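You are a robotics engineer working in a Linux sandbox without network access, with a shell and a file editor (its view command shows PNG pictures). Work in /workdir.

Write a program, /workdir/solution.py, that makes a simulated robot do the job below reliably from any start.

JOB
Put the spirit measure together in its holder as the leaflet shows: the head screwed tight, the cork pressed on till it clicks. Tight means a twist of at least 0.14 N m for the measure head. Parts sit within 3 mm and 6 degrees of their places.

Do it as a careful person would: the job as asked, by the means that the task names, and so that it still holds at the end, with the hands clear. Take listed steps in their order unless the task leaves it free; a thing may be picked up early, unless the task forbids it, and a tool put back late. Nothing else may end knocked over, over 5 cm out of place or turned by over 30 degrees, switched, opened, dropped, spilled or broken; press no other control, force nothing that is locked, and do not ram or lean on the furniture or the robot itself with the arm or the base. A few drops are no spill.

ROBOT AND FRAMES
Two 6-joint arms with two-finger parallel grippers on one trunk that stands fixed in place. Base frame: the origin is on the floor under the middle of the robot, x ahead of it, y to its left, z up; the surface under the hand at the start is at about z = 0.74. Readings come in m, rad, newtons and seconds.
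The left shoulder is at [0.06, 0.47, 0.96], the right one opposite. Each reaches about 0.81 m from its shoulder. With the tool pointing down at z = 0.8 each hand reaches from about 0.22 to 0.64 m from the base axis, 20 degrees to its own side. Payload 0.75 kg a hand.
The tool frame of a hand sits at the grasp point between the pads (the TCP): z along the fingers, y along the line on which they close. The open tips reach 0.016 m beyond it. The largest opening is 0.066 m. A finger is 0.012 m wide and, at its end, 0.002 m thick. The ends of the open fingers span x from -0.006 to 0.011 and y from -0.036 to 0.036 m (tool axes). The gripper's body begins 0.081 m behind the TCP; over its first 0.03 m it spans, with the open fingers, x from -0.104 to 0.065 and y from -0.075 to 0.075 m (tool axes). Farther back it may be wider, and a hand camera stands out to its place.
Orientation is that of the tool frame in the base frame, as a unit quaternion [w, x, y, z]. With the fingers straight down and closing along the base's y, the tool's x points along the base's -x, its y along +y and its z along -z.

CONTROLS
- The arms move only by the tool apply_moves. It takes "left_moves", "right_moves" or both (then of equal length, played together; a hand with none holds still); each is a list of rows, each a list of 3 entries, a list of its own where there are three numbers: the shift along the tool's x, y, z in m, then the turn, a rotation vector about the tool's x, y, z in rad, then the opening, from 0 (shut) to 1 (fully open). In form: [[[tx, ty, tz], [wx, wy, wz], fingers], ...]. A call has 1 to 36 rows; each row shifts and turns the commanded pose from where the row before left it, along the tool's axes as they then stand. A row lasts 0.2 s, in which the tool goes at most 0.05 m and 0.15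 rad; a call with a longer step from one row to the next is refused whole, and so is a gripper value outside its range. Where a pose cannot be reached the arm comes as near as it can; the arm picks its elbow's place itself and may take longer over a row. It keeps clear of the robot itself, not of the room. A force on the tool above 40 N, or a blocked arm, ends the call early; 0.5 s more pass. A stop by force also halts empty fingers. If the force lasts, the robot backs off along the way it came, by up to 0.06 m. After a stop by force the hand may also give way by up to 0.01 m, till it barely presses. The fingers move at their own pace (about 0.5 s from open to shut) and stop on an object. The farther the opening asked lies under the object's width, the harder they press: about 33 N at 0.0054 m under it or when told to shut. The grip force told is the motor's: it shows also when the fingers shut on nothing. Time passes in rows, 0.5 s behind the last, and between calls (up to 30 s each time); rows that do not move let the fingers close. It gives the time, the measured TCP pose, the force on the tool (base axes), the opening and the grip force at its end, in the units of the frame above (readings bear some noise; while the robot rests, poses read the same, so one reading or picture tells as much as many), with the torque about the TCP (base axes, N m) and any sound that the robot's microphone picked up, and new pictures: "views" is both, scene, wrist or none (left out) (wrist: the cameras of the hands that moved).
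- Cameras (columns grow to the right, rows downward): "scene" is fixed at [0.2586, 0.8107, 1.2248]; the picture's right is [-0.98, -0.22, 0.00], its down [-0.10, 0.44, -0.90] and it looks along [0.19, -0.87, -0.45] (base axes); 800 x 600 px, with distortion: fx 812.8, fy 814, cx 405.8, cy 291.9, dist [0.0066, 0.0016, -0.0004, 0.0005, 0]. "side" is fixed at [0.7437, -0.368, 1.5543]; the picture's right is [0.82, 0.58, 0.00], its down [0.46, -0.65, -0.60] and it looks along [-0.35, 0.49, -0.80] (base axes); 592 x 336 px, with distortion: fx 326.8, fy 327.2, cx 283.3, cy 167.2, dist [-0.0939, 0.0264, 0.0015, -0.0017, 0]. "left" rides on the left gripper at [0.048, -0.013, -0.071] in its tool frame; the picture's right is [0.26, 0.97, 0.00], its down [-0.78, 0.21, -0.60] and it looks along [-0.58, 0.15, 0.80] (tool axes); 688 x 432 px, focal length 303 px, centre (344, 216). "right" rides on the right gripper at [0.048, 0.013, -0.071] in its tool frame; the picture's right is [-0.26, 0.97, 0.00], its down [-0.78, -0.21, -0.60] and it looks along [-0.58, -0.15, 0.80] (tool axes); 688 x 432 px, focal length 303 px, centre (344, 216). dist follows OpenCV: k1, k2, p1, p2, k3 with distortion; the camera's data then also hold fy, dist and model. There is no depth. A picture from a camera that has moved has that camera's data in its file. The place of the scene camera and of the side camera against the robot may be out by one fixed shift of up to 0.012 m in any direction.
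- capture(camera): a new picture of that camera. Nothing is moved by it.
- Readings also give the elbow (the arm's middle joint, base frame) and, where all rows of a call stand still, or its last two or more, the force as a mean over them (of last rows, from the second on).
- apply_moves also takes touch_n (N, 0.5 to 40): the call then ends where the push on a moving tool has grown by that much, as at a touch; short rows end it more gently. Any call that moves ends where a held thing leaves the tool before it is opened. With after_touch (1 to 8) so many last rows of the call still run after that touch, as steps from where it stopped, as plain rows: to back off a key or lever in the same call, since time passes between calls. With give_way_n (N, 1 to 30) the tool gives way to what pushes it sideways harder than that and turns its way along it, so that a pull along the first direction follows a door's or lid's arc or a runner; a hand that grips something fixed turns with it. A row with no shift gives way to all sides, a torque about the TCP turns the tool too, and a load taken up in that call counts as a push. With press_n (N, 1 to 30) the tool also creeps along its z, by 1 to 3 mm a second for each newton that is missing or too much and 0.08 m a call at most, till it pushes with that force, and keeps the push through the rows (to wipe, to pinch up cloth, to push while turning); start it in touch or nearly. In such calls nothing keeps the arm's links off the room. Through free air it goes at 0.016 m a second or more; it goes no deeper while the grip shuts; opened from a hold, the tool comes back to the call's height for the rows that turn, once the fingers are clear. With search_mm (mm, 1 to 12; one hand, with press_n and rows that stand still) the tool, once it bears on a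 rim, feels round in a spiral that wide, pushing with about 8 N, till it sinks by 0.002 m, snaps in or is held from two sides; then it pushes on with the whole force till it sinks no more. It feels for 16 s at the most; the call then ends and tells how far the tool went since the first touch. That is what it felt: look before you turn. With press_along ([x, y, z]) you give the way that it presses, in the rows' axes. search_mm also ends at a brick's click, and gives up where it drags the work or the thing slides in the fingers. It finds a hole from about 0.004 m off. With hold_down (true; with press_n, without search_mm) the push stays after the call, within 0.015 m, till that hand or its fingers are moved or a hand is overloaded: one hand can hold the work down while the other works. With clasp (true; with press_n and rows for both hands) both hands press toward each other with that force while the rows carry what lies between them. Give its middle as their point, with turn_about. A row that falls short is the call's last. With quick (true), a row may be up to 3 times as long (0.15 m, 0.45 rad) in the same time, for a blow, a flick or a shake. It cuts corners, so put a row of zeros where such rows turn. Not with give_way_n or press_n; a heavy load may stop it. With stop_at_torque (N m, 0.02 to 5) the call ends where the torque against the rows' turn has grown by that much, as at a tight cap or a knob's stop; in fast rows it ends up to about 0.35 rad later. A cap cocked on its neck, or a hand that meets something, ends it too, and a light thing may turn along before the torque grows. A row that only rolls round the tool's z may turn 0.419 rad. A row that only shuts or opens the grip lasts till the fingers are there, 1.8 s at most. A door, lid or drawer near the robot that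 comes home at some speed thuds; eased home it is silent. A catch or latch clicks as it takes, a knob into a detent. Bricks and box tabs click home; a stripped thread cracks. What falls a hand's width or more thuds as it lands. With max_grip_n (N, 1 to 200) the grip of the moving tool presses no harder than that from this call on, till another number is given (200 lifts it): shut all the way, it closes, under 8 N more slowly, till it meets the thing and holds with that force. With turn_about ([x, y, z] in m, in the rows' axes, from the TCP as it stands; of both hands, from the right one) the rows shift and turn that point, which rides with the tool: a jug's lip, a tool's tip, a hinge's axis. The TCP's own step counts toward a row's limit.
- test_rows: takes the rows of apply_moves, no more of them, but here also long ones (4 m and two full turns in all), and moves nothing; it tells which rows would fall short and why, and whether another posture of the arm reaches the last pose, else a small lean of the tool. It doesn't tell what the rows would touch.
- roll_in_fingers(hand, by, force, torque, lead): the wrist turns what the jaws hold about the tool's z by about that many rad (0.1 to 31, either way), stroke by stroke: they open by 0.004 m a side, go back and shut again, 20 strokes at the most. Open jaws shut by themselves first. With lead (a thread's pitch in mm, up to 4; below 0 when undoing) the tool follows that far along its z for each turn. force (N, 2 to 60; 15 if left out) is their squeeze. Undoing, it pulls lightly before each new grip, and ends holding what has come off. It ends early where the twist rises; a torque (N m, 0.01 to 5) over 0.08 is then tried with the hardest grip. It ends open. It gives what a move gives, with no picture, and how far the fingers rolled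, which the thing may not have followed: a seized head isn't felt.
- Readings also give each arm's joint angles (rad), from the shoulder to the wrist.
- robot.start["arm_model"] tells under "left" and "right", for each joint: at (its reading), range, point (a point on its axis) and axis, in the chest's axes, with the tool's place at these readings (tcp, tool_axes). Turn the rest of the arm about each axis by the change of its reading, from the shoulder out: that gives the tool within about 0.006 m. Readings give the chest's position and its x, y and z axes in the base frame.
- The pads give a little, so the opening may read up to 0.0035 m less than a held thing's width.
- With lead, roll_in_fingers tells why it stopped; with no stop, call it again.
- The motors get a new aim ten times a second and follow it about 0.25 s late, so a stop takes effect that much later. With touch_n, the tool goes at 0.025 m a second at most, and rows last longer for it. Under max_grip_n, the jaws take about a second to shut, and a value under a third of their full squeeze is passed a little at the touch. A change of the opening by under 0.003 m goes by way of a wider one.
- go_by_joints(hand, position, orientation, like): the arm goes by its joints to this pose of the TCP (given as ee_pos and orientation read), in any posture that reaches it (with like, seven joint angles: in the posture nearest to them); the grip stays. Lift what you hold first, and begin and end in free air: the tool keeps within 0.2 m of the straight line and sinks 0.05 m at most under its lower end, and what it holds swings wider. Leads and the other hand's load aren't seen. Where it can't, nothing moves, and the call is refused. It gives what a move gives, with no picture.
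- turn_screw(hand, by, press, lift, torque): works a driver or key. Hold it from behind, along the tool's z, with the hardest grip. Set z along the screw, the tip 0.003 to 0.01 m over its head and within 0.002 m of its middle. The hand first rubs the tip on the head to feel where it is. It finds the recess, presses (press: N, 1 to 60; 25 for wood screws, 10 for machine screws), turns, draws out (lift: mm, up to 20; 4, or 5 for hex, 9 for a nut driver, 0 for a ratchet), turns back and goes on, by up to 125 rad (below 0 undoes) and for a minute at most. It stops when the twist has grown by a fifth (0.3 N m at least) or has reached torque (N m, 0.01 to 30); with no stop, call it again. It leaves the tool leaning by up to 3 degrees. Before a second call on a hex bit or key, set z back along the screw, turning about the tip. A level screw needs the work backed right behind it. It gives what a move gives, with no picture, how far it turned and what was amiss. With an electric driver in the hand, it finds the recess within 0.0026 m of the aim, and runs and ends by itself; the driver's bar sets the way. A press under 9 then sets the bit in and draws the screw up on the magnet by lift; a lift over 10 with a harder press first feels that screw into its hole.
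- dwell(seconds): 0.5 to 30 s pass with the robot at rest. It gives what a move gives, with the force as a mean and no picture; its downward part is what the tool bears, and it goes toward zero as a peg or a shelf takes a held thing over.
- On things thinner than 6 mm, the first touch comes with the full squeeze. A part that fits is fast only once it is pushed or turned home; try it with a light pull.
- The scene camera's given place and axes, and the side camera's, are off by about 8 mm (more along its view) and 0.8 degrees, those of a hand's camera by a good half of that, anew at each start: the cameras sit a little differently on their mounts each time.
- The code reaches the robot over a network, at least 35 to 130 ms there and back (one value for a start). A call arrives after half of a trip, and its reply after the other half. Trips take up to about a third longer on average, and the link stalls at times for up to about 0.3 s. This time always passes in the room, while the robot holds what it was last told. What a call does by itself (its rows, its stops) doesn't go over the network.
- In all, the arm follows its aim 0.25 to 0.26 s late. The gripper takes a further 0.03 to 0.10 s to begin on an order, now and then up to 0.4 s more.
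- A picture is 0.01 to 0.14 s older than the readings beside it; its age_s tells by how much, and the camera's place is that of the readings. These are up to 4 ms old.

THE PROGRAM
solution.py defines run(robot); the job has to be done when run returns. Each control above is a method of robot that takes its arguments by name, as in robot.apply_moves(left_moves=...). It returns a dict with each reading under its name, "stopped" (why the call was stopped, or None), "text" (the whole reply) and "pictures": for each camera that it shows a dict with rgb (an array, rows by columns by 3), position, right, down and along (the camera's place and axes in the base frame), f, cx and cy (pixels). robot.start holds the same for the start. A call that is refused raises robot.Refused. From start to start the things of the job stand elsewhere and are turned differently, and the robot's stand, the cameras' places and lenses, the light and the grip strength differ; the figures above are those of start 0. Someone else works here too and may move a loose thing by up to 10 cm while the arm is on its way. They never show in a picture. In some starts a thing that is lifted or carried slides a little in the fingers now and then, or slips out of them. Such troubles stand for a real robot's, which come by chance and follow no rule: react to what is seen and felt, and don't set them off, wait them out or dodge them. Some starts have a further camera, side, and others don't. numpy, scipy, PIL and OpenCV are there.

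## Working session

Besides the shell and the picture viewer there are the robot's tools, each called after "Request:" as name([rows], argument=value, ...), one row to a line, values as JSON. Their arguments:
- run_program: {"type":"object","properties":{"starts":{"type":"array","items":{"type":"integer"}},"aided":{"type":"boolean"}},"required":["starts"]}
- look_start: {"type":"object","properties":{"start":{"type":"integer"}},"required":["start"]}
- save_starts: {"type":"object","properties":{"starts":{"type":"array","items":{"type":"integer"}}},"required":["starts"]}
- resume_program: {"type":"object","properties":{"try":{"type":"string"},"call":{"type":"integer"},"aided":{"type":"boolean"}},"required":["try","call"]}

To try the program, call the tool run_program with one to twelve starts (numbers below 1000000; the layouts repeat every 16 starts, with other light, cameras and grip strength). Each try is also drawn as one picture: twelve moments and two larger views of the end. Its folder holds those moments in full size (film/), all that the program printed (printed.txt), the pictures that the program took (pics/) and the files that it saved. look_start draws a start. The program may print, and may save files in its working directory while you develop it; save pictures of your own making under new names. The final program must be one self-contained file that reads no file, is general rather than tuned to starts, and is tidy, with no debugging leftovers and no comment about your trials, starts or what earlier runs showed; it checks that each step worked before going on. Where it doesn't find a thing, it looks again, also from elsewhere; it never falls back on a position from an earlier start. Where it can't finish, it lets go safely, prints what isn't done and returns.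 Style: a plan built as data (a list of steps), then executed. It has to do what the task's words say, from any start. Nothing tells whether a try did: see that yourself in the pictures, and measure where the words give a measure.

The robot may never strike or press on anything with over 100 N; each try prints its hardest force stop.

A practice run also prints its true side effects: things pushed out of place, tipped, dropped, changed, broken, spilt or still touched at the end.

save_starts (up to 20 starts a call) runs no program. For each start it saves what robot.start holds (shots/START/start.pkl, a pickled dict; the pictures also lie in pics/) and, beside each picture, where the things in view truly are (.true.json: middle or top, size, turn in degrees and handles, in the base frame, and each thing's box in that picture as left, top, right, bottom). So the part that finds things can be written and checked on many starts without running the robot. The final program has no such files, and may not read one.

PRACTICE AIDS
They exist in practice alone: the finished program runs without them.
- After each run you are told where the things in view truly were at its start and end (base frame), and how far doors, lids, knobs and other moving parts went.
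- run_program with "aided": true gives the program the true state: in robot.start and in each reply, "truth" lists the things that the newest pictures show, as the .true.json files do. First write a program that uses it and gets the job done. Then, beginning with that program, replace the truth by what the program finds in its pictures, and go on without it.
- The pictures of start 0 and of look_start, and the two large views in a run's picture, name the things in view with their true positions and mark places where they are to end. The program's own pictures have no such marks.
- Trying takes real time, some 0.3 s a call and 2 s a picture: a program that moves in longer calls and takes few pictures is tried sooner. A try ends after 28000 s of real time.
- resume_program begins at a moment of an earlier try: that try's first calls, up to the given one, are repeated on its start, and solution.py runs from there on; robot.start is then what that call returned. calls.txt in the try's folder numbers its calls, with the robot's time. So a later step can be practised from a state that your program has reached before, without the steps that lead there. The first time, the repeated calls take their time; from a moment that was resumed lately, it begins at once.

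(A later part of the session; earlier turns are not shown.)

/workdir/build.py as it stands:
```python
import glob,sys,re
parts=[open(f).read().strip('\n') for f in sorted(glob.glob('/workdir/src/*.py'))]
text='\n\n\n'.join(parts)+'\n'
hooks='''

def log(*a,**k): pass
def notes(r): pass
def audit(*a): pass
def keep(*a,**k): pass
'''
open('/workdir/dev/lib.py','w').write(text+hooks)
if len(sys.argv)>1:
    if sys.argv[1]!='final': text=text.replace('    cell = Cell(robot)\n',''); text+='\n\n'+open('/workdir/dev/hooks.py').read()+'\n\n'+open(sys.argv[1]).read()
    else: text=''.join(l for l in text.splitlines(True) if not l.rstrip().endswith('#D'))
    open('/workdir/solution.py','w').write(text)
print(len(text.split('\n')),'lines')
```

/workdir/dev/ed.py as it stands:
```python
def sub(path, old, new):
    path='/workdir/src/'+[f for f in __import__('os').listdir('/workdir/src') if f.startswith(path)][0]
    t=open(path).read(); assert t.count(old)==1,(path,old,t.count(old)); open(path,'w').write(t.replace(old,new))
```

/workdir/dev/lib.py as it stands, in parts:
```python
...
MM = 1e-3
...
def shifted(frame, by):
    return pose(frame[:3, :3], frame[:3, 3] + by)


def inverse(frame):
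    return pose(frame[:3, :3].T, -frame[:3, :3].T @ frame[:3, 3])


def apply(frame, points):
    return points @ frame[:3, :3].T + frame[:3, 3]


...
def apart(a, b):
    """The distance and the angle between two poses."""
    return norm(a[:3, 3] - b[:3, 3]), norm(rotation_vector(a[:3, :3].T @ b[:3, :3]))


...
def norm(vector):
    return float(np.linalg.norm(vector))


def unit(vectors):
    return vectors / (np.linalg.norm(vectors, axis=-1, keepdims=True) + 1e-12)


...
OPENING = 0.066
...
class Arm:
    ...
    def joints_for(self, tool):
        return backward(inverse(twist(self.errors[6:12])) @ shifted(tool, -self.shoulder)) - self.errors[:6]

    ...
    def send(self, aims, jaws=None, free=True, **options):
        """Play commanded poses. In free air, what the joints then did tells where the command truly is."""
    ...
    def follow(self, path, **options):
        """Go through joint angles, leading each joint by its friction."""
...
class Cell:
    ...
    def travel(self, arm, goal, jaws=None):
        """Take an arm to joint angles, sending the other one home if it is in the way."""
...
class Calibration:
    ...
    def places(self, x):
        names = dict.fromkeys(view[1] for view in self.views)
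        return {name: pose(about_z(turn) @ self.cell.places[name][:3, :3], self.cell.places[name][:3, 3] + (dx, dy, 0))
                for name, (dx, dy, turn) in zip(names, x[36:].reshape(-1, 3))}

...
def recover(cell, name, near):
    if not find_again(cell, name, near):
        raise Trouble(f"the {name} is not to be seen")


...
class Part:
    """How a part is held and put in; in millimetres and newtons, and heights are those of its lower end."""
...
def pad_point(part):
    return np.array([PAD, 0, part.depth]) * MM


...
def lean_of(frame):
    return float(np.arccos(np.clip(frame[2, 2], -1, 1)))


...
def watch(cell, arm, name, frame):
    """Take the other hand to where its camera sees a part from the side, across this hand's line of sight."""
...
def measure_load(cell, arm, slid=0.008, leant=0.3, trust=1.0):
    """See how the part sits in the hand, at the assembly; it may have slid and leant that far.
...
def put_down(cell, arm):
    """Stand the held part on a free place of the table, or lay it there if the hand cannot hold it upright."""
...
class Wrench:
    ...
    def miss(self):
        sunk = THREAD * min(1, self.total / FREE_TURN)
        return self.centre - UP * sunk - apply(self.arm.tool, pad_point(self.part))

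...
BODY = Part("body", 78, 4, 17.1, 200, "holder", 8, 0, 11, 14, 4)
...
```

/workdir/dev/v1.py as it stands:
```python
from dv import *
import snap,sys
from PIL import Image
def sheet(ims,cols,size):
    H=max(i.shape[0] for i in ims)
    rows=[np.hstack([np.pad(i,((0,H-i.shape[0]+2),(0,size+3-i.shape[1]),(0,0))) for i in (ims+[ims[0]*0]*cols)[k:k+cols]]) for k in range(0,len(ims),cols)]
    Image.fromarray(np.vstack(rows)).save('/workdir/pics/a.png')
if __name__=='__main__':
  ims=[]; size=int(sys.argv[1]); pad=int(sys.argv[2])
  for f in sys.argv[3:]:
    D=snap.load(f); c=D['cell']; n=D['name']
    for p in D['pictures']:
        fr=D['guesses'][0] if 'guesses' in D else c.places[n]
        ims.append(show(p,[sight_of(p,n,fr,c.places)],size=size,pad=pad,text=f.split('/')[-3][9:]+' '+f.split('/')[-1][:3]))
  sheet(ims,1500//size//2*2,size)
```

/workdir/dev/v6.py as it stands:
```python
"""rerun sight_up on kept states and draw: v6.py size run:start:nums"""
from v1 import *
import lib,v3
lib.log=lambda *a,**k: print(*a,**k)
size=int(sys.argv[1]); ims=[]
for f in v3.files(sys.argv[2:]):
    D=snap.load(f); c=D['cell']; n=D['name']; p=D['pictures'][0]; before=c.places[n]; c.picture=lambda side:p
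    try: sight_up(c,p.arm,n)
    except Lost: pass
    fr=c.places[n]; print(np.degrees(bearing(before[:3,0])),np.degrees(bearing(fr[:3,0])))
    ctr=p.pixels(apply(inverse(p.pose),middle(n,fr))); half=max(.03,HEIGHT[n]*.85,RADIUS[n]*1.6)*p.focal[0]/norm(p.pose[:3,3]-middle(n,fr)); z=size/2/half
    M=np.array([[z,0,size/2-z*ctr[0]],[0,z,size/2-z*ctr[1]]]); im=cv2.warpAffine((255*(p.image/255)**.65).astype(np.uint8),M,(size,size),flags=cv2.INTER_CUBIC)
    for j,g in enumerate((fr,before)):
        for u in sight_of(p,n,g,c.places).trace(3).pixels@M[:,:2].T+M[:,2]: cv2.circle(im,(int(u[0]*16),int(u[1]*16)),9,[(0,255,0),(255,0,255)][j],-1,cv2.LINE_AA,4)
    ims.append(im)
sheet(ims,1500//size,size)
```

```bash
cd /workdir; cat src/87_* src/75_* src/50_*
```

```text
# ---------------------------------------------------------------- screwing and pressing

THREAD = 0.0048
FREE_TURN = 19.0
TIGHT = 0.3
STROKE_STEP = 0.02
RUN_UP = 8


def steer(arm, goal, gain):
    """The commanded pose, corrected toward a pose of the tool in all but its height."""
    turn = rotation_vector(goal[:3, :3] @ arm.tool[:3, :3].T)
    return shifted(turned(arm.aim, gain * turn), gain * (goal - arm.tool)[:3, 3] * (1, 1, 0))


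def clicked(arm):
    """Whether the last thing heard was a part snapping on, rather than popping off."""
    return max(arm.heard.rfind("snap"), arm.heard.rfind("click")) > arm.heard.rfind("pop")


def press_home(cell, arm):
    """Press the held part straight down, ever harder, until it clicks."""
    goal = arm.tool
    start = arm.force  #D
    for count in range(16):
        if clicked(arm) or not arm.send([arm.pushing(steer(arm, goal, 0.6), arm.held[:3, 3], -UP * 1.3)], free=False):
            break
        log("  press", count, np.round((arm.tool - goal)[:3, 3] * 1e3, 1), round(height_of(cell, arm, CORK) * 1e3, 1), arm.force - start, notes(arm.reply))  #D


def press_on(cell, part):
    """Put a part on and press it, over again until it has clicked and stays."""
    def attempt():
        arm = bring(cell, part)
        if arm is None:
            return False
        if arm.load:
            press_home(cell, arm)
        seated = let_go(cell, arm, part)
        log("CLICKED", arm.heard)  #D
        return seated and clicked(arm)

    for arm in cell.arms:
        arm.heard = ""
    persist(cell, attempt, f"the {part.name} does not click")
    cell.built.append(part.name)


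def stroke_plan(cell, part):
    """The arm and the tool's poses for the longest clockwise stroke round the seated part, in that part's frame."""
    best, place = (-np.inf, None, None), cell.places[part.name]
    for arm in cell.arms:
        for tilt in TILTS[:5]:
            costs = np.array([strain(cell, arm, part, place @ grasp_of(part, heading, tilt), 0.01, cell.built) for heading in HEADINGS])
            for first, count in lattice(np.arange(36), np.arange(4, 12)).astype(int):
                worth = 0.2 * count - costs[(first - np.arange(count + 1)) % 36].max() - tilt
                if worth > best[0]:
                    headings = HEADINGS[first] - np.arange(0, count * HEADINGS[1], STROKE_STEP)
                    best = worth, arm, [grasp_of(part, heading, tilt) for heading in headings]
    if best[1] is None:
        raise Trouble(f"the {part.name} cannot be turned")
    return best[1:]


class Wrench:
    """A hand that turns a seated part in strokes; `total` is how far it has turned it."""

    def __init__(self, cell, part):
        self.arm, grasps = stroke_plan(cell, part)
        self.part, self.total, self.offset, self.at, self.twists = part, 0.0, np.zeros(3), 0, [0.0] * 4
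        arm = self.arm
        log("SCREW", arm.side, len(grasps), "tilt", round(np.arccos(-grasps[0][2, 2]), 2), "t", arm.reply["time"])  #D
        cell.park(arm.partner)
        cell.travel(arm, arm.joints_for(backed(cell.places[part.name] @ grasps[0], BACK_OFF)), OPENING)
        arm.follow([arm.joints_for(backed(cell.places[part.name] @ grasps[0], back)) for back in (0.056, 0.042, 0.03)])
        seat = cell.places[part.name]
        sight_up(cell, arm, part.name)
        tools = [cell.places[part.name] @ grasp for grasp in grasps]
        cell.places[part.name], self.centre = seat, apply(tools[0], pad_point(part))
        arm.grip(OPENING)
        if not arm.creep(self.centre, pad_point(part), tools[0][:3, 2], 2 * MM):
            raise Trouble(f"the hand does not get round the {part.name}")
        path = np.array([arm.joints_for(tool) for tool in tools])
        leads = BACKLASH * np.tanh(np.gradient(path, axis=0) / (0.05 * STROKE_STEP))
        self.ahead, self.back = ([forward(q) for q in path + DROOP + sign * leads] for sign in (1, -1))

    def play(self, aims, **options):
        return self.arm.send([shifted(aim, self.offset) for aim in aims], free=False, **options)

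    def miss(self):
        sunk = THREAD * min(1, self.total / FREE_TURN)
        return self.centre - UP * sunk - apply(self.arm.tool, pad_point(self.part))

    def twist(self):
        return self.arm.reply[self.arm.side + "_moment"][2]

    def regrip(self):
        """Open, go back to where a stroke begins, with a run-up that takes up the joints' friction, and shut."""
        self.arm.release(OPENING)
        self.play(self.back[self.at::-6] + self.back[:1] + self.ahead[:RUN_UP + 1:RUN_UP // 2])
        for k in range(8):
            if norm(self.miss()) < 1.3 * MM:
                break
            self.offset += 0.7 * self.miss()
            self.play([self.ahead[RUN_UP]])
        self.at = RUN_UP
        self.arm.send([self.arm.aim], jaws=0, free=False)
        log("  regrip", k, "offset", np.round(self.offset * 1e3, 1), "miss", np.round(self.miss() * 1e3, 1), "w", self.arm.width, "m", self.twist())  #D

    def turn(self, steps, **options):
        """Go on through some steps of the stroke, bearing down a little. False if that was stopped."""
        before = self.arm.tool
        free = self.play([shifted(self.ahead[step], -UP * min(0.005, 0.0003 * (step - RUN_UP))) for step in steps], **options)
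        turn = -rotation_vector(self.arm.tool[:3, :3] @ before[:3, :3].T)[2]
        self.total += turn
        self.at = steps[-1] if free else int(np.clip(self.at + abs(turn) / STROKE_STEP, 0, steps[-1]))
        log("  turn %.3f %.2f" % (turn, self.total), "m", self.arm.reply[self.arm.side + "_moment"], "f", self.arm.force, "w", self.arm.width, "miss", np.round(self.miss() * 1e3, 1), "lead", (self.arm.lead * 1e3).round(), notes(self.arm.reply))  #D
        return free

    def stroke(self, brisk):
        """Turn briskly by so much at most, and then by small steps that feel the twist. True once it is tight."""
        self.regrip()
        if abs(self.arm.width - self.part.width * MM) > 0.003:
            raise Trouble(f"the hand gets no grip on the {self.part.name}")
        end = min(len(self.ahead), RUN_UP + int(brisk / STROKE_STEP))
        steps = [step for step in [RUN_UP + 1, RUN_UP + 3, *range(RUN_UP + 6, len(self.ahead), 4)] if step < end]
        if steps and not self.turn(steps, stop_at_torque=0.35):
            return self.stroke(0)
        while self.at + 3 < len(self.ahead) and brisk < len(self.ahead) * STROKE_STEP:
            if not self.turn(range(self.at + 1, self.at + 4)) or norm(self.miss()[:2]) > 0.005:
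                break
            self.twists.append(self.twist())
            if self.twist() > TIGHT:
                self.turn([self.at] * 3)
                if self.twist() > TIGHT:
                    return True
        return False

    def jammed(self):
        """Whether the twist came all at once, instead of growing as the seal is squeezed."""
        return np.median(self.twists[-4:-1]) < 0.14

    def reverse(self):
        self.ahead, self.back, self.at = self.back[::-1], self.ahead[::-1], len(self.ahead) - 1 - self.at

    def back_off(self, strokes):
        log("JAMMED", self.total, self.twists[-5:])  #D
        self.reverse()
        for _ in range(strokes):
            self.regrip()
            self.turn(range(RUN_UP + 1, len(self.ahead), 2))
        self.reverse()
        self.twists = [0.0] * 4


def screw_tight(cell, part):
    """Turn the seated part clockwise, stroke by stroke, until it is tight, and see that it has gone down its thread."""
    wrench, seat = Wrench(cell, part), seat_of(cell, part)
    for strokes in (1, 2, 4, 0):
        tight = any(wrench.stroke(FREE_TURN - wrench.total) for _ in range(45) if wrench.total < 1.5 * FREE_TURN)
        if not (tight and wrench.jammed()):
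            break
        wrench.back_off(strokes)
    withdraw(wrench.arm, part)
    watch(cell, wrench.arm, part.name, seat)
    frame = measure_seated(cell, part)
    log("SCREWED", tight, wrench.total, None if frame is None else np.round((frame - seat)[:3, 3] * 1e3, 1))  #D
    if not tight or frame is None or (seat - frame)[2, 3] < THREAD / 2:
        raise Trouble(f"the {part.name} does not screw down tight")
    cell.places[part.name] = shifted(seat, -UP * THREAD)
# ---------------------------------------------------------------- looking round

SEARCH_ORDER = ("leaflet", "board", "seal", "cork", "head", "plunger", "chamber", "body", "spring")
TILES = lattice(np.arange(0.3, 0.75, 0.1), np.arange(-0.45, 0.5, 0.1))
LEAFLET_TILES = lattice([0.62, 0.72], span(0.3, 0.1))
FOUND, SURE = 0.3, 0.38


def view_quality(picture, camera, spots):
    """How well a camera at some pose, as hampered as in the picture, would show some spots."""
    seen = apply(inverse(camera), spots)
    shown = picture.shows(seen) & picture.shows(seen + 0.025 * camera[2, :3])
    return shown * np.clip((0.6 - np.linalg.norm(seen, axis=1)) / 0.25, 0, 1)


def look_around(cell, tiles, pictures, most):
    """Take up to so many more pictures with each hand, until all the tiles have been seen well."""
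    spots = (tiles[:, None] + lattice([-0.025, 0.025], [-0.025, 0.025])).reshape(-1, 2)
    spots = np.c_[spots, np.full(len(spots), TABLE)]
    coverage = sum((view_quality(picture, picture.pose, spots) for picture in pictures), np.zeros(len(spots)))
    for arm in sorted(cell.arms, key=lambda arm: norm(arm.tool[:2, 3] - tiles.mean(0))):
        own = (spots[:, 1] * np.sign(arm.shoulder[1]) > -0.05) | (len(tiles) < len(TILES))
        for _ in range(most):
            wanted = own * np.clip(2.5 - coverage, 0, None) ** 2
            if wanted.mean() < 0.15:
                break
            cell.park(arm.partner)
            targets = spots[cell.random.choice(len(spots), 12, p=wanted / wanted.sum())]
            options = [q for target in targets for q in cell.viewpoints(arm, target, (0.22, 0.38), 25, (-0.3, 0.7))]
            q = max(options, default=None,
                    key=lambda q: wanted @ view_quality(arm.view, arm.camera_at(q), spots) / (6 + np.abs(q - arm.q).max()))
            if q is not None:
                cell.travel(arm, q, OPENING)
                pictures = pictures + [cell.picture(arm.side)]
                coverage += view_quality(pictures[-1], pictures[-1].pose, spots)
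    return pictures


def survey(cell):
    """Calibrate the arms and find everything on the table."""
    calibration = Calibration(cell)
    calibration.run()
    for arm in cell.arms:
        arm.view = calibration.views_of(arm)[-1]
    pictures, doubtful = look_around(cell, TILES, [], 5), []
    for name in SEARCH_ORDER:
        tiles = LEAFLET_TILES if name == "leaflet" else TILES
        score, frame = search(name, upright_rests(name), tiles, pictures, cell.places, 6)
        log("search", name, score)  #D
        if score > SURE:
            cell.places[name] = frame
        elif name in RADIUS:
            doubtful.append(name)
    for name in cell.places:
        if name != "leaflet":
            calibration.add_landmark(name, pictures)
    calibration.solve()
    cell.surveyed = True
    pictures = [picture.update() for picture in dict.fromkeys(pictures + [view[0] for view in calibration.views])]
    for name in doubtful:
        score, frame = search(name, upright_rests(name), TILES, pictures, cell.places, 12)
        log("search again", name, score)  #D
        if score > FOUND:
            cell.places[name] = frame
        else:
            recover(cell, name, None if frame is None else frame[:3, 3])


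def rests(name):
    """The ways in which a part can rest on the table, by kind."""
    lying = {"body": (0.009, 0.3), "spring": (0.0057, 0), "plunger": (0.0058, 0), "chamber": (0.021, 0), "cork": (0.0125, 0)}
    kinds = [upright_rests(name)]
    if name in lying:
        height, lean = lying[name]
        flat = pose(about_y(np.pi / 2 - lean), UP * height) @ pose(None, -UP * HEIGHT[name] / 2 * (lean == 0))
        kinds.append([pose(about_z(turn)) @ flat for turn in np.arange(18) * np.pi / 9])
    return kinds


def find_again(cell, name, near):
    """Look for a part that isn't where it was thought to be: round that place first, then all over the table."""
    cell.places.pop(name, None)
    around = [] if near is None else [near[:2] + lattice(span(0.1, 0.1), span(0.1, 0.1))]
    for tiles in around + [TILES, TILES]:
        cell.surveyed = False
        try:
            pictures = look_around(cell, tiles, [], 3 if len(tiles) < len(TILES) else 5)
        finally:
            cell.surveyed = True
        results = [search(name, kind, tiles, pictures, cell.places, 10) for kind in rests(name)]
        score, frame = max([(weight * score, frame) for weight, (score, frame) in zip((1, 0.87), results)], key=lambda pair: pair[0])
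        log("find again", name, [r[0] for r in results], None if frame is None else frame[:3, 2:].T)  #D
        if score > FOUND:
            cell.places[name] = frame
            return True
    return False


def recover(cell, name, near):
    if not find_again(cell, name, near):
        raise Trouble(f"the {name} is not to be seen")
# ---------------------------------------------------------------- the work cell

PLATFORM_FRONT, PLATFORM_TOP = 0.19, 0.84
TALLEST = 0.1
NEAREST_LEAFLET = 0.6
LEAFLET_NORMAL = unit(np.array([-265.0, 0, 193.0]))
ARM_GAP = 0.045


def standing(x, y, yaw=0.0, height=0.0):
    return pose(about_z(yaw), (x, y, TABLE + height))


class Cell:
    """The two arms, what is known to stand where, and moves that keep clear of it all."""

    def __init__(self, robot):
        self.robot = robot
        self.arms = left, right = [Arm(robot, side) for side in SIDES]
        left.partner, right.partner = right, left
        self.places = {}
        self.built = ["holder"]
        self.surveyed = False
        self.random = np.random.default_rng(0)

    def picture(self, camera, shot=None):
        reply = {} if shot else self.robot.capture(camera=camera)
        picture = Picture(shot or reply["pictures"][camera])
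        for arm in self.arms:
            arm.heard += str(reply.get("heard", ""))
            q = arm.q
            if arm.side == camera:
                picture.arm, q = arm, backward(shifted(picture.pose @ inverse(arm.mount), -arm.shoulder))
            picture.postures[arm] = q, arm.width
        return picture.update()

    def distance(self, points, ignore=()):
        """How near points come to the furniture and to the things on it."""
        x, _, z = points.T
        nearest = np.maximum(x - PLATFORM_FRONT, z - PLATFORM_TOP).min()
        if "table" not in ignore:
            nearest = min(nearest, z.min() - TABLE - (0 if self.surveyed else TALLEST))
        if not self.surveyed:
            nearest = min(nearest, ((points - (NEAREST_LEAFLET, 0, TABLE)) @ LEAFLET_NORMAL).min())
        for name, frame in self.places.items():
            if name == "leaflet":
                local = apply(inverse(frame), points)
                gaps = np.c_[local @ LEAFLET_NORMAL, np.abs(local[:, 1]) - 0.215, local[:, 2] - 0.27]
                nearest = min(nearest, gaps.max(1).min())
            elif name not in ignore:
                near = points[np.linalg.norm(points - frame[:3, 3], axis=1) < nearest + 0.11]
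                if len(near):
                    nearest = min(nearest, SHAPES[name].distance(apply(inverse(frame), near)).min())
        return float(nearest)

    def hand_points(self, arm, tool):
        return apply(tool, hand_cloud(arm.side, round(max(arm.width, arm.jaws) / MM)))

    def arm_points(self, arm, q):
        tool = arm.tool_at(q)
        points = [self.hand_points(arm, tool), limb_hulls(arm, q)[:, 4:].reshape(-1, 3)]
        return np.vstack(points + ([apply(tool @ arm.held, cloud) for cloud in SHAPES[arm.load].clouds] if arm.load else []))

    def room(self, arm, q, partner):
        """The clearance of a whole arm and its load; `partner` is a tree of the other arm's points."""
        points = self.arm_points(arm, q)
        return min(self.distance(points), partner.query(points, distance_upper_bound=0.15)[0].min() - ARM_GAP)

    def partner_tree(self, arm):
        return cKDTree(self.arm_points(arm.partner, arm.partner.q))

    def home(self, arm):
        sign = np.sign(arm.shoulder[1])
        return arm.joints_for(pose(pointing(-0.3 * sign, 0.3), (0.36, 0.45 * sign, 1.02)))

    def routes(self, arm, goal):
        """Ways to joint angles, each a list of stations, the plain ones first."""
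        def raised(q, by):
            return np.clip(arm.joints_for(shifted(arm.tool_at(q), by)), LOWEST, HIGHEST)

        yield [goal]
        for height in (0.04, 0.08, 0.13):
            ends = [raised(q, UP * height) for q in (arm.q, goal)]
            yield from ([ends[1], goal], [ends[0], goal], ends + [goal])
        for _ in range(60):
            ends = [raised(q, self.random.uniform((-0.05, -0.04, 0), (0.02, 0.04, 0.12))) for q in (arm.q, goal)]
            middle = (ends[0] + ends[1]) / 2
            yield [ends[0], middle + self.random.uniform() * (self.home(arm) - middle), ends[1], goal]

    def path(self, arm, goal):
        """Joint angles along a way that is clear, the more so the farther it is from its ends."""
        partner = self.partner_tree(arm)
        ends = [(arm.tool_at(q)[:3, 3], self.room(arm, q, partner)) for q in (arm.q, goal)]

        def clear(q):
            here = arm.tool_at(q)[:3, 3]
            needed = min([0.03] + [room - 3 * MM + 0.15 * norm(here - end) for end, room in ends])
            return self.room(arm, q, partner) > needed

        for stations in self.routes(arm, goal):
            path = []
            for a, b in zip([arm.q] + stations, stations):
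                distance, angle = apart(forward(a), forward(b))
                count = int(max(distance / 0.033, angle / 0.12, np.abs(b - a).max() / 0.12)) + 1
                path += [a + (b - a) * (k + 1) / count for k in range(count)]
            if all(clear((a + b) / 2) and clear(b) for a, b in zip([arm.q] + path, path)):
                return path
        return None

    def travel(self, arm, goal, jaws=None):
        """Take an arm to joint angles, sending the other one home if it is in the way."""
        arm.jaws = arm.jaws if jaws is None else jaws
        for _ in range(3):
            path = self.room(arm, goal, self.partner_tree(arm)) > 0 and self.path(arm, goal)
            if not path:
                self.park(arm.partner)
                path = self.path(arm, goal)
            if not path:
                raise Trouble(f"the {arm.side} arm finds no clear way")
            if arm.follow(path) and apart(arm.tool, arm.tool_at(goal))[0] < 0.01:
                return
        raise Trouble(f"the {arm.side} arm does not get where it should")

    def park(self, arm):
        if np.abs(arm.q - self.home(arm)).max() > 0.1:
            arm.follow(self.path(arm, self.home(arm)) or [arm.q])

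    def viewpoints(self, arm, target, distances, count=150, tilts=(0, 1.0), spread=0.0):
        """Joint angles with room to spare at which the camera has a point in view, clear of the fingers."""
        camera, partner = arm.camera_in_tool(), self.partner_tree(arm)
        for _ in range(count):
            ray = unit(np.array([spread * self.random.uniform(-1, 1), -0.36, 1]))
            turn = pointing(bearing(target - arm.shoulder) + self.random.uniform(-1.5, 1.5), self.random.uniform(*tilts))
            turn = turn @ about_z(spread * self.random.uniform(-2, 2))
            q = arm.joints_for(pose(turn, target - turn @ apply(camera, ray * self.random.uniform(*distances))))
            if leeway(q) > 0.03 and self.room(arm, q, partner) > 0.03:
                yield q
```

```bash
cd /workdir; cat src/40_*; cat dev/hooks.py dev/tail2.py
```

```text
# ---------------------------------------------------------------- what things look like

def rectangle(a, b, z):
    corners = [(-a, -b, z), (a, -b, z), (a, b, z), (-a, b, z)]
    return list(zip(corners, corners[1:] + corners[:1]))


def block_lines(a, b, bottom, top):
    return rectangle(a, b, bottom) + rectangle(a, b, top) + [(p, p[:2] + (top,)) for p, _ in rectangle(a, b, bottom)]


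def walls(a, b, bottom, top):
    return [(p, q, p[:2] + (top,)) for p, q in rectangle(a, b, bottom)]


def lid(a, b, z):
    return [((-a, -b, z), (a, -b, z), (-a, b, z))]


def coil(radius, bottom, top, turns):
    """Points along a spring's wire, which has a flat turn at each end."""
    t = np.arange(-0.9, turns + 0.9, 1 / 64)
    return np.c_[radius * np.cos(2 * np.pi * t), radius * np.sin(2 * np.pi * t), np.interp(t, [0, turns], [bottom, top])]


def finger_edges(sign):
    lines = [((7.5, 0, 17.1), (-0.5, 0, 17.1)), ((-2.1, 0.1, 15.1), (-26, 6.8, -50)), ((8.6, 2.6, 16), (14.3, 15, -12.5))]
    return Shape(lines=np.multiply(lines, [1, sign, 1]))


FINGER_EDGES = {sign: finger_edges(sign) for sign in (-1, 1)}
FINGER_SECTIONS = [(17, -1.5, 8.5, 0, 2.2), (2, -7, 11.5, 1.5, 8.7), (-14, -13, 15, 3, 15.7), (-30, -19, 19, 4.5, 23),
                   (-41, -23, 27, 5.5, 29), (-54, -28, 29, 7, 33), (-70, -32, 22, 9, 35)]
HAND_BOXES = [((-33, 23), (-75, 75), (-101, -69)), ((-108, -30), (-23, 23), (-142, -102)),
              ((-36, 30), (-28, 28), (-215, -101))]

SHAPES = {
    "holder": Shape(
        lines=rectangle(28.7, 53.7, 7.6) + block_lines(14.5, 37.5, 8, 20) + rectangle(9.5, 32.5, 18) + rectangle(9.5, 32.5, 8),
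        faces=lid(28.7, 53.7, 7.6) + walls(14.5, 37.5, 8, 20) + walls(11.5, 34.5, 8, 20) + walls(9.5, 32.5, 8, 18),
        solids=[(29, 54, 0, 9), (14.5, 37.5, 0, 20)]),
    "board": Shape(
        lines=rectangle(99.7, 34.7, 7.7), faces=lid(99.7, 34.7, 7.7), solids=[(100, 35, 0, 8), (72, 8, 0, 21)]),
    "leaflet": Shape(
        lines=[((0, -210, 0), (0, 210, 0)), ((193, -210, 265), (193, 210, 265)),
               ((0, -210, 0), (193, -210, 265)), ((0, 210, 0), (193, 210, 265))],
        faces=[((0, -210, 0), (0, 210, 0), (193, -210, 265))]),
    "body": Shape(
        profile=[(5.8, 10), (5.8, 24), (24, 40), (24, 55), (22.5, 55), (21.7, 46), (9, 46), (9, 93.6), (7.6, 93.6), (7, 46)],
        rings=[(24.1, 40.2), (24, 55), (22.5, 55.2), (9, 93.6), (7.6, 93.7)], sides=[(24.1, 40, 24.1, 55), (9, 56, 9, 93.6)],
        lines=block_lines(9, 32, 0, 10), faces=lid(9, 32, 10) + walls(9, 32, 0, 10),
        solids=[(9, 32, 0, 10), (24, 26, 56), (9, 0, 94)]),
    "spring": Shape(
        rings=[(5.6, 0.3), (5.6, 21.7)], sides=[(5.5, 0, 5.5, 22)], solids=[(5.8, 0, 22)]),
    "coil": Shape(wires=[coil(5.1, 0.6, 21.4, 5.5)]),
    "plunger": Shape(
        profile=[(0, 0), (2.6, 0), (2.6, 12), (5.8, 14), (5.8, 45), (5.1, 45.6), (0, 45.6)],
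        rings=[(2.5, 0.1), (5.8, 14), (5.1, 45.6)], sides=[(2.7, 0, 2.7, 12), (5.85, 14, 5.85, 45)],
        solids=[(2.6, 0, 13), (5.8, 13, 46)]),
    "seal": Shape(
        profile=[(9.7, 0.4), (20.5, 0.4), (20.6, 4.6), (9.7, 4.5), (9.7, 0.4)],
        rings=[(20.5, 0.4), (20.7, 4.8), (9.7, 4.5), (9.7, 0.4)], sides=[(20.6, 0.4, 20.6, 4.8)], solids=[(21, 0, 5)]),
    "chamber": Shape(
        rings=[(21, 0.2), (21, 35.8), (17.8, 35.8)], sides=[(21, 0, 21, 36)], solids=[(21, 0, 36)]),
    "head": Shape(
        profile=[(0, 0.7), (25, 0.7), (25.3, 6), (25.3, 21), (25, 23.5), (23, 25.6), (6.6, 25.6), (6.6, 49.5), (5.2, 51), (0, 51)],
        rings=[(25, 0.7), (25, 23.5), (23.1, 25.6), (6.7, 49.5), (5.2, 51)], sides=[(25.4, 6, 25.4, 21), (6.7, 26, 6.7, 49.5)],
        solids=[(25.5, 0, 26), (6.5, 0, 51)]),
    "cork": Shape(
        profile=[(6.9, 0), (12.3, 0), (12.3, 9), (9.8, 24), (6.9, 24), (6.9, 0)],
        rings=[(12.3, 0.1), (9.8, 24), (6.9, 24)], sides=[(12.3, 0, 12.3, 9), (12.3, 9, 9.8, 24)], solids=[(12.5, 0, 24)]),
}

# Where a thing's colour shows (radius, height), its brightness, warmth and greenness as logarithms, and their spread.
TINTS = {
    "board": ((26, 8), (5.35, 0.07, 0), (0.4, 0.2, 0.1)),
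    "spring": ((2, 11), (4.5, -0.05, 0), (0.6, 0.18, 0.1)),
    "plunger": ((2, 30), (4.2, 0.65, 0.27), (0.8, 0.35, 0.12)),
    "seal": ((15.5, 4), (4.4, 1.2, -0.48), (0.7, 0.4, 0.2)),
    "chamber": ((10, 18), (4.65, -0.25, 0), (0.7, 0.35, 0.15)),
    "head": ((14, 14), (3.4, 0, -0.03), (0.6, 0.25, 0.15)),
    "cork": ((8, 9), (4.4, 0.6, 0.05), (0.6, 0.25, 0.1)),
}
RADIUS = {"body": 0.02, "spring": 0.006, "plunger": 0.006, "seal": 0.021, "chamber": 0.021, "head": 0.025, "cork": 0.012}
HEIGHT = {name: max(solid[-1] for solid in SHAPES[name].solids) for name in RADIUS}
PEG_SPACING, PEG_HEIGHT = 0.061, 0.018


def hand_hulls(side, jaws):
    """The hand as convex pieces, each given by eight corners in the tool's frame."""
    rims = [lattice(section[1:3], np.add(section[3:], jaws / MM / 2), section[:1]) for section in FINGER_SECTIONS]
    fingers = [np.vstack(pair) * [1, sign, 1] for sign in (-1, 1) for pair in zip(rims, rims[1:])]
    camera = ((38, 66), (-29, -1) if side == "left" else (1, 29), (-98, -67))
    boxes = [np.vstack([lattice(x, y, [end]) for end in z]) for x, y, z in HAND_BOXES + [camera]]
    return np.array(fingers + boxes) * MM


def fill(hull, spacing):
    """Points on the surface of a convex piece."""
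    cube = hull.reshape(2, 2, 2, 3)
    lengths = [np.linalg.norm(np.diff(cube, axis=k), axis=-1).max() for k in range(3)]
    steps = lattice(*[np.linspace(0, 1, int(length / spacing) + 2) for length in lengths])
    steps = steps[(steps % 1 == 0).any(1)]
    a, b, c = np.stack([1 - steps, steps], -1).transpose(1, 0, 2)
    return np.einsum("ni,nj,nk,ijkd->nd", a, b, c, cube)


@functools.lru_cache(maxsize=None)
def hand_cloud(side, jaws_mm):
    hulls = hand_hulls(side, jaws_mm * MM)
    return np.vstack([fill(hull, 0.024 if hull[:, 2].max() < -0.1 else 0.013) for hull in hulls])


def limb_hulls(arm, q):
    """The upper arm and the forearm as convex pieces in the room."""
    elbow, wrist, _ = links(q + arm.errors[:6])
    sideways, hulls = about_z(q[0] + arm.errors[0])[:, 1], []
    for a, b in ((0 * elbow, elbow), (elbow, wrist)):
        rim = lattice([-0.035, 0.035], [-0.04, 0.04]) @ np.array([np.cross(sideways, unit(b - a)), sideways])
        ends = [rim + a + (b - a) * k / 6 for k in range(7)]
        hulls += [np.vstack(pair) for pair in zip(ends, ends[1:])]
    return apply(shifted(twist(arm.errors[6:12]), arm.shoulder), np.array(hulls))
# ---- dev hooks (text is appended to the program)
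import sys,time,os,pickle,traceback; sys.path.insert(0,'/workdir/dev')
import rec,snap
np.set_printoptions(precision=4,suppress=True,linewidth=250)
_LOG=[None]; _K=[0]
def notes(r): return [l[:150] for l in r['text'].split('\n') if l and not l.startswith(('left_','right_','chest','time','truth')) and 'joints allow' not in l]
def log(*a,**k):
    if _LOG[0] is None: _LOG[0]=open('log.txt','w')
    print(*a,file=_LOG[0],flush=True,**k)
def keep(tag,cell,**kw):
    if tag in('overlay','anchors'): return
    _K[0]+=1; os.makedirs('keep',exist_ok=True)
    snap.dump(dict(kw,cell=cell,n=getattr(cell.robot,'n',0),time=cell.arms[0].reply['time']),f"keep/{_K[0]:03d}_{tag}_{kw.get('name','')}.pkl")
def begin(robot,source=None):
    """a fresh cell, or the checkpoint of an earlier try"""
    t=robot.start['time']; robot=rec.Recorder(robot)
    variant()
    if t<1: return Cell(robot)
    D=snap.checkpoint(t,robot.start,globals()); cell=D['cell']; cell.robot=robot
    for a in cell.arms: a.robot=robot; a.heard=''; a.read(robot.start)
    _FIRST[0]=D['step']; return cell
_FIRST=[0]
def checkpoint(cell,step):
    if step<=_FIRST[0]: return step<_FIRST[0]
    cell.arms[0].read(cell.robot.dwell(seconds=0.5)); cell.arms[1].read(cell.arms[0].reply); r=cell.arms[0].reply
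    keep('check',cell,name=str(step),step=step); log('CHECK step',step,'call',cell.robot.n,'t',r['time'],'cpu',round(time.process_time()))

def audit(cell,name,frame,r):
    T={t['name'].split()[-1]:t for t in r.get('truth') or [] if isinstance(t,dict)} if not isinstance(r.get('truth'),dict) else {t['name'].split()[-1]:t for t in r['truth']['things']}
    if name in T:
        t=T[name]; e=(middle(name,frame)-t['centre'])*1e3; b=(middle('body',cell.places['body'])-T['body']['centre'])*1e3 if 'body' in T and 'body' in cell.built else 0*e
        log('   TRUE',name,t['centre'],t['yaw'],t['tilt'],'err',e.round(1),'body err',b.round(1),T.get('body',{}).get('tilt'))
def variant(): pass
def probe(cell):
    """tighten further in small steps, to see the twist that was reached and the margin"""
    if not os.path.exists('/workdir/dev/PROBE'): return
    w=Wrench(cell,HEAD); w.arm.heard=''; w.regrip(); log('PROBE')
    for k in range(40):
        if w.at+2>=len(w.ahead): break
        ok=w.turn([w.at+1] if k<16 else [w.at+1,w.at+2])
        if k%6==0: audit(cell,'head',cell.places['head'],cell.robot.capture(camera=w.arm.side))
        if not ok or w.arm.width<.047 or norm(w.miss()[:2])>.005 or 'crack' in w.arm.heard: break
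    withdraw(w.arm,HEAD)
```

```bash
cd /workdir; cp -r src src_028; cd dev; cat tail2.py; cat > /tmp/e1.py <<'EOF'
from ed import sub
# 1 landing
sub('20', '''        for attempt in range(8):
            if not self.send([shifted(aim''', '''        for attempt in range(12):
            if not self.send([shifted(aim''')
sub('20', '''within * (1 + attempt / 10) and abs(miss[2]) < 1.5 * MM:
                break
            self.allowance = np.clip(self.allowance + miss * (0.9 if norm(miss) > 2 * MM else 0.7), -0.01, 0.01)''',
'''within * (1 + attempt / 11) and abs(miss[2]) < 1.5 * MM:
                break
            gain = 0.9 if norm(miss) > 2.5 * MM else max(0.35, 0.75 - 0.1 * attempt)
            self.allowance = np.clip(self.allowance + gain * miss, -0.01, 0.01)''')
# parts
sub('80', '''    proud: float     # and how high it may be seen to stand when it is in
''', '''    proud: float     # and how high it may be seen to stand when it is in
    askew: float     # how far, in radians, it may then lean
''')
sub('95', '''BODY = Part("body", 78, 4, 17.1, 200, "holder", 8, 0, 11, 14, 4)
SPRING = Part("spring", 16.5, 11, 10.5, 20, "body", 46, 40, 48, 48, 20)
PLUNGER = Part("plunger", 38, 9, 10.6, 200, "body", 55, 14, 27, 39, 5)
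SEAL = Part("seal", 2.5, 12.5, 40.5, 3, "body", 46, 30, 48, 55, 38)
CHAMBER = Part("chamber", 26, 6, 40.5, 20, "body", 50.5, -0.5, 5, 50, 3.5)
HEAD = Part("head", 15, 6, 49.8, 200, "body", 85, 0, 9, 16, 4.5)
CORK = Part("cork", 13, 10, 23, 200, "head", 26, 3, 25, 25, 3)''',
'''BODY = Part("body", 78, 4, 17.1, 200, "holder", 8, 0, 11, 14, 4, 0.07)
SPRING = Part("spring", 16.5, 11, 10.5, 20, "body", 46, 40, 48, 48, 20, 0.2)
PLUNGER = Part("plunger", 38, 9, 10.6, 200, "body", 55, 14, 27, 39, 5, 0.2)
SEAL = Part("seal", 2.5, 12.5, 40.5, 30, "body", 46, 35, 48, 55, 38, 0.2)
CHAMBER = Part("chamber", 26, 6, 40.5, 20, "body", 50.5, -0.5, 5, 50, 3.5, 0.07)
HEAD = Part("head", 15, 6, 49.8, 200, "body", 85, 0, 9, 16, 4.5, 0.07)
CORK = Part("cork", 13, 10, 23, 200, "head", 26, 3, 25, 25, 3, 0.2)''')
sub('85', 'and lean_of(frame) < 0.2', 'and lean_of(frame) < part.askew')
sub('85', '''TRIES = [(0, 0, 0), (0, 0, 0), (1, 0, 0.04), (-1, 0, -0.04), (0, 0.7, -0.04), (0, -0.7, 0.04), (0, 0, 0)]''',
'''TRIES = [(0, 0, 0), (0.5, 0, 0), (-0.7, 0, 0.04), (1.2, 0, -0.04), (0, 0.8, -0.08), (0, -0.8, 0.08), (-1.3, 0, 0)]''')
sub('85', '''        spare = 0.009 - (slack''', '''        spare = (0.006 if part is SEAL else 0.009) - (slack''')
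sub('85', '''depth, lean = (8, 0.3) if part.name == "seal" else (3, 0.15)''', '''depth, lean = (6, 0.3) if part is SEAL else (3, 0.15)''')
sub('85', '''        measure_load(cell, arm, trust=0.6)
        if blocked > 1:
            break
''', '''        blocked += not measure_load(cell, arm, trust=0.6)
        if blocked > 1 or apply(inverse(arm.held), pad_point(part))[2] < (part.grip - 5) * MM:
            break
''')
sub('85', '''        put_down(cell, arm)
        return None
    except Lost:''', '''        put_down(cell, arm)
        if part is BODY:
            recover(cell, part.name, cell.places[part.name][:3, 3])
        return None
    except Lost:''')
sub('85', '''    for _ in range(5):
        try:''', '''    for _ in range(8):
        try:''')
# watch
sub('82', '''        return (across @ unit(ray * (1, 1, 0.5))) ** 4 / (ray @ ray)
''', '''        end_on = 0.2 + (frame[:3, 1] @ unit(ray * (1, 1, 0))) ** 4 * (name == "body")
        return end_on * (across @ unit(ray * (1, 1, 0.5))) ** 4 / (ray @ ray)
''')
sub('82', '''    cell.travel(observer, max(options, key=worth), OPENING)
''', '''    options.sort(key=worth, reverse=True)
    observer.jaws = OPENING
    path = next(filter(None, (cell.path(observer, q) for q in options[:10])), None)
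    if not (path and observer.follow(path)):
        cell.travel(observer, options[0])
''')
sub('85', '''    watch(cell, arm, part.name, tool @ arm.held)
    measure_load(cell, arm)
''', '''    watch(cell, arm, part.name, tool @ arm.held)
    if apart(arm.tool, tool)[0] > 0.03:
        cell.travel(arm, arm.joints_for(tool))
    measure_load(cell, arm)
''')
EOF
PYTHONPATH=. python /tmp/e1.py; grep -n '"seal"\|"body"\|"spring"' ../src/8*.py | cut -c1-170; grep -h "sight " ../runs/028*/log.txt | awk '{print $2, $3}' | sort | awk '{a[$1]=a[$1]" "$2} END{for(k in a) print k, a[k]}'; grep -h SEATED ../runs/028*/log.txt | awk '{print $NF}' | tr -d '\n' | head -c 1500
```

```text
def variant(): pass
def probe(cell):
    """tighten further in small steps, to see the twist that was reached and the margin"""
    if not os.path.exists('/workdir/dev/PROBE'): return
    w=Wrench(cell,HEAD); w.arm.heard=''; w.regrip(); log('PROBE')
    for k in range(40):
        if w.at+2>=len(w.ahead): break
        ok=w.turn([w.at+1] if k<16 else [w.at+1,w.at+2])
        if k%6==0: audit(cell,'head',cell.places['head'],cell.robot.capture(camera=w.arm.side))
        if not ok or w.arm.width<.047 or norm(w.miss()[:2])>.005 or 'crack' in w.arm.heard: break
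    withdraw(w.arm,HEAD)
../src/80_plan.py:77:    under = [part.name, "table"] + ["board"] * (part.name == "seal") + cell.built * over_holder(cell, place)
../src/80_plan.py:88:            if part.name == "body" and seat is not None:
../src/82_watch.py:6:CLOSE_UP = {"spring": "coil"}
../src/82_watch.py:7:SPIN = {"spring": 0.3, "body": 0.04}
../src/82_watch.py:8:PHASES = {"body": (0, -0.1, 0.1, -0.2, 0.2, -0.3, 0.3), "spring": (0, 2.1, 4.2)}
../src/82_watch.py:10:HANGING = {"seal": (0.25, 0.5, 0.75, 1.0), "spring": (0.25,), "chamber": (0.12,), "body": (0.12,)}
../src/82_watch.py:63:    anchors = {name: frame for name, frame in built.items() if name in ("holder", "body", "head")}
../src/82_watch.py:65:    foot = built.get("body", built["holder"])
../src/82_watch.py:85:    solid = {other: frame for other, frame in built.items() if other != "spring"}
../src/82_watch.py:91:        spin = abs(rotation_vector(guesses[0][:3, :3].T @ frame[:3, :3])[2]) * (name == "body")
../src/82_watch.py:125:        end_on = 0.2 + (frame[:3, 1] @ unit(ray * (1, 1, 0))) ** 4 * (name == "body")
../src/82_watch.py:174:    square = pose(cell.places[part.name][:3, :3] if part.name == "body" else seat[:3, :3], seat[:3, 3])
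../src/82_watch.py:175:    heights = np.arange(34 if part.name == "spring" else -10, part.mouth + 3) * MM
../src/82_watch.py:177:    if part.name in HANGING and (results[0][1] < 0.45 or part.name == "seal"):
../src/82_watch.py:183:    return frame if score > (SURE if part.name == "spring" else SHOWN) else None
../src/85_actions.py:47:    turns = np.pi * (round(now / np.pi) + np.arange(2)) if part.name == "body" else now + HEADINGS
../src/85_actions.py:133:    shown = measure_load(cell, arm, 0.006, 0.3, 0.3) or part.name == "spring"
../src/85_actions.py:142:        height, turn = near if attempt and not blocked else part.clear * MM + HOVER, turn * (part.name == "body")
../src/85_actions.py:210:            if part.name != "body" and hemmed_in(cell, part):
../src/85_actions.py:254:    sunk = part.name == "spring" and height_of(cell, arm, part) < (part.mouth - 2) * MM
../src/85_actions.py:265:    if frame is None and part.name != "spring":
body  0.1 0.4 0.44 0.48 0.54 0.56 0.57 0.57 0.58 0.59 0.61 0.63 0.63 0.64 0.64 0.65 0.65 0.66 0.67 0.68 0.68 0.71 0.71
cork  0.03 0.8 0.81 0.83 0.83 0.87 0.87 0.87 0.88 0.88 0.88 0.88 0.89 0.89 0.89 0.9 0.9 0.9 0.91 0.91
plunger  0.62 0.65 0.66 0.67 0.68 0.7 0.7 0.7 0.71 0.73 0.74 0.75 0.75 0.76 0.76 0.77 0.78 0.79 0.8 0.8
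chamber  0.05 0.61 0.62 0.62 0.66 0.66 0.66 0.69 0.7 0.7 0.71 0.71 0.72 0.72 0.74 0.74 0.75 0.75 0.76 0.8 0.82
spring  0.13 0.35 0.39 0.42 0.43 0.44 0.45 0.47 0.48 0.5 0.5 0.51 0.54 0.54 0.54 0.54 0.55 0.55 0.56 0.56 0.6 0.6 0.62 0.64
seal  0.31 0.32 0.38 0.44 0.49 0.66 0.73 0.75 0.75 0.76 0.76 0.77 0.77 0.78 0.79 0.79 0.79 0.8 0.8 0.8 0.8 0.81 0.81 0.81 0.82 0.82 0.82 0.82 0.82 0.82 0.82 0.83 0.83 0.83 0.84 0.84 0.85 0.86
head  0.29 0.44 0.53 0.55 0.59 0.62 0.63 0.63 0.63 0.64 0.67 0.67 0.69 0.69 0.69 0.69 0.7 0.7 0.7 0.72 0.72 0.72 0.72 0.72 0.72 0.72 0.75 0.77 0.77 0.8
0.03)None0.01)0.0)0.01)0.01)0.0)0.01)None0.01)0.0)0.01)0.01)0.0)0.01)None0.01)0.61)0.01)0.0)0.01)0.0)0.01)None0.01)0.01)0.0)0.0)0.0)0.0)None0.0)0.02)0.01)0.0)0.01)0.01)None0.0)0.02)0.01)0.1)0.01)None0.01)0.01)0.01)0.01)0.01)0.01)None0.01)0.01)0.02)0.01)0.01)0.01)None0.0)0.47)0.01)0.01)0.0)0.01)0.01)None0.01)0.02)0.01)0.01)0.0)
```

```bash
cd /workdir/dev; python ../build.py >/dev/null; python v6.py 370 28:55:51,52; grep -n "sight seal" -A3 ../runs/028_start55/log.txt | cut -c1-200 | head -50
```

```text
  sight seal 0.32 [-0.5  4.4  0.7]
0.24909773822750086 0.2490977381843519
  sight seal 0.31 [-2.1  5.6  0.4]
0.2490977381843065 0.24909773817168696
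177:  sight seal 0.32 [-0.5  4.4  0.7]
178:  sight seal 0.31 [-2.1  5.6  0.4]
179-  creep blocked 3.7
180-  grip seal False 0.0622 0.0
181-LOST seal
--
185:  sight seal 0.73 [ 2.4  1.3 -0.4]
186:  sight seal 0.77 [-0.1 -0.2 -0.5]
187-  grip seal True 0.0411 3.7
188-  watch 25 [-0.12  0.19  0.02] own [-0.06 -0.05  0.05]
189-  anchors 3/7 0/0 59/122 84/131 | seal 0.63 121/174 30/43 moved [-1.1  2.2  2.9] axis [-0.   -0.02] size [3.8 0. ]
--
205:  sight seal 0.86 [ 0.4 -2.2 -1.1]
206:  sight seal 0.82 [ 0.2  0.2 -0.4]
207-  grip seal True 0.0401 3.6
208-  watch 25 [-0.06 -0.2   0.02] own [-0.05  0.03  0.07]
209-  anchors 90/103 0/0 111/142 74/137 | seal 0.54 147/203 23/52 moved [ 2.5 -1.   1.2] axis [ 0. -0.] size [-0.3  0.2]
```

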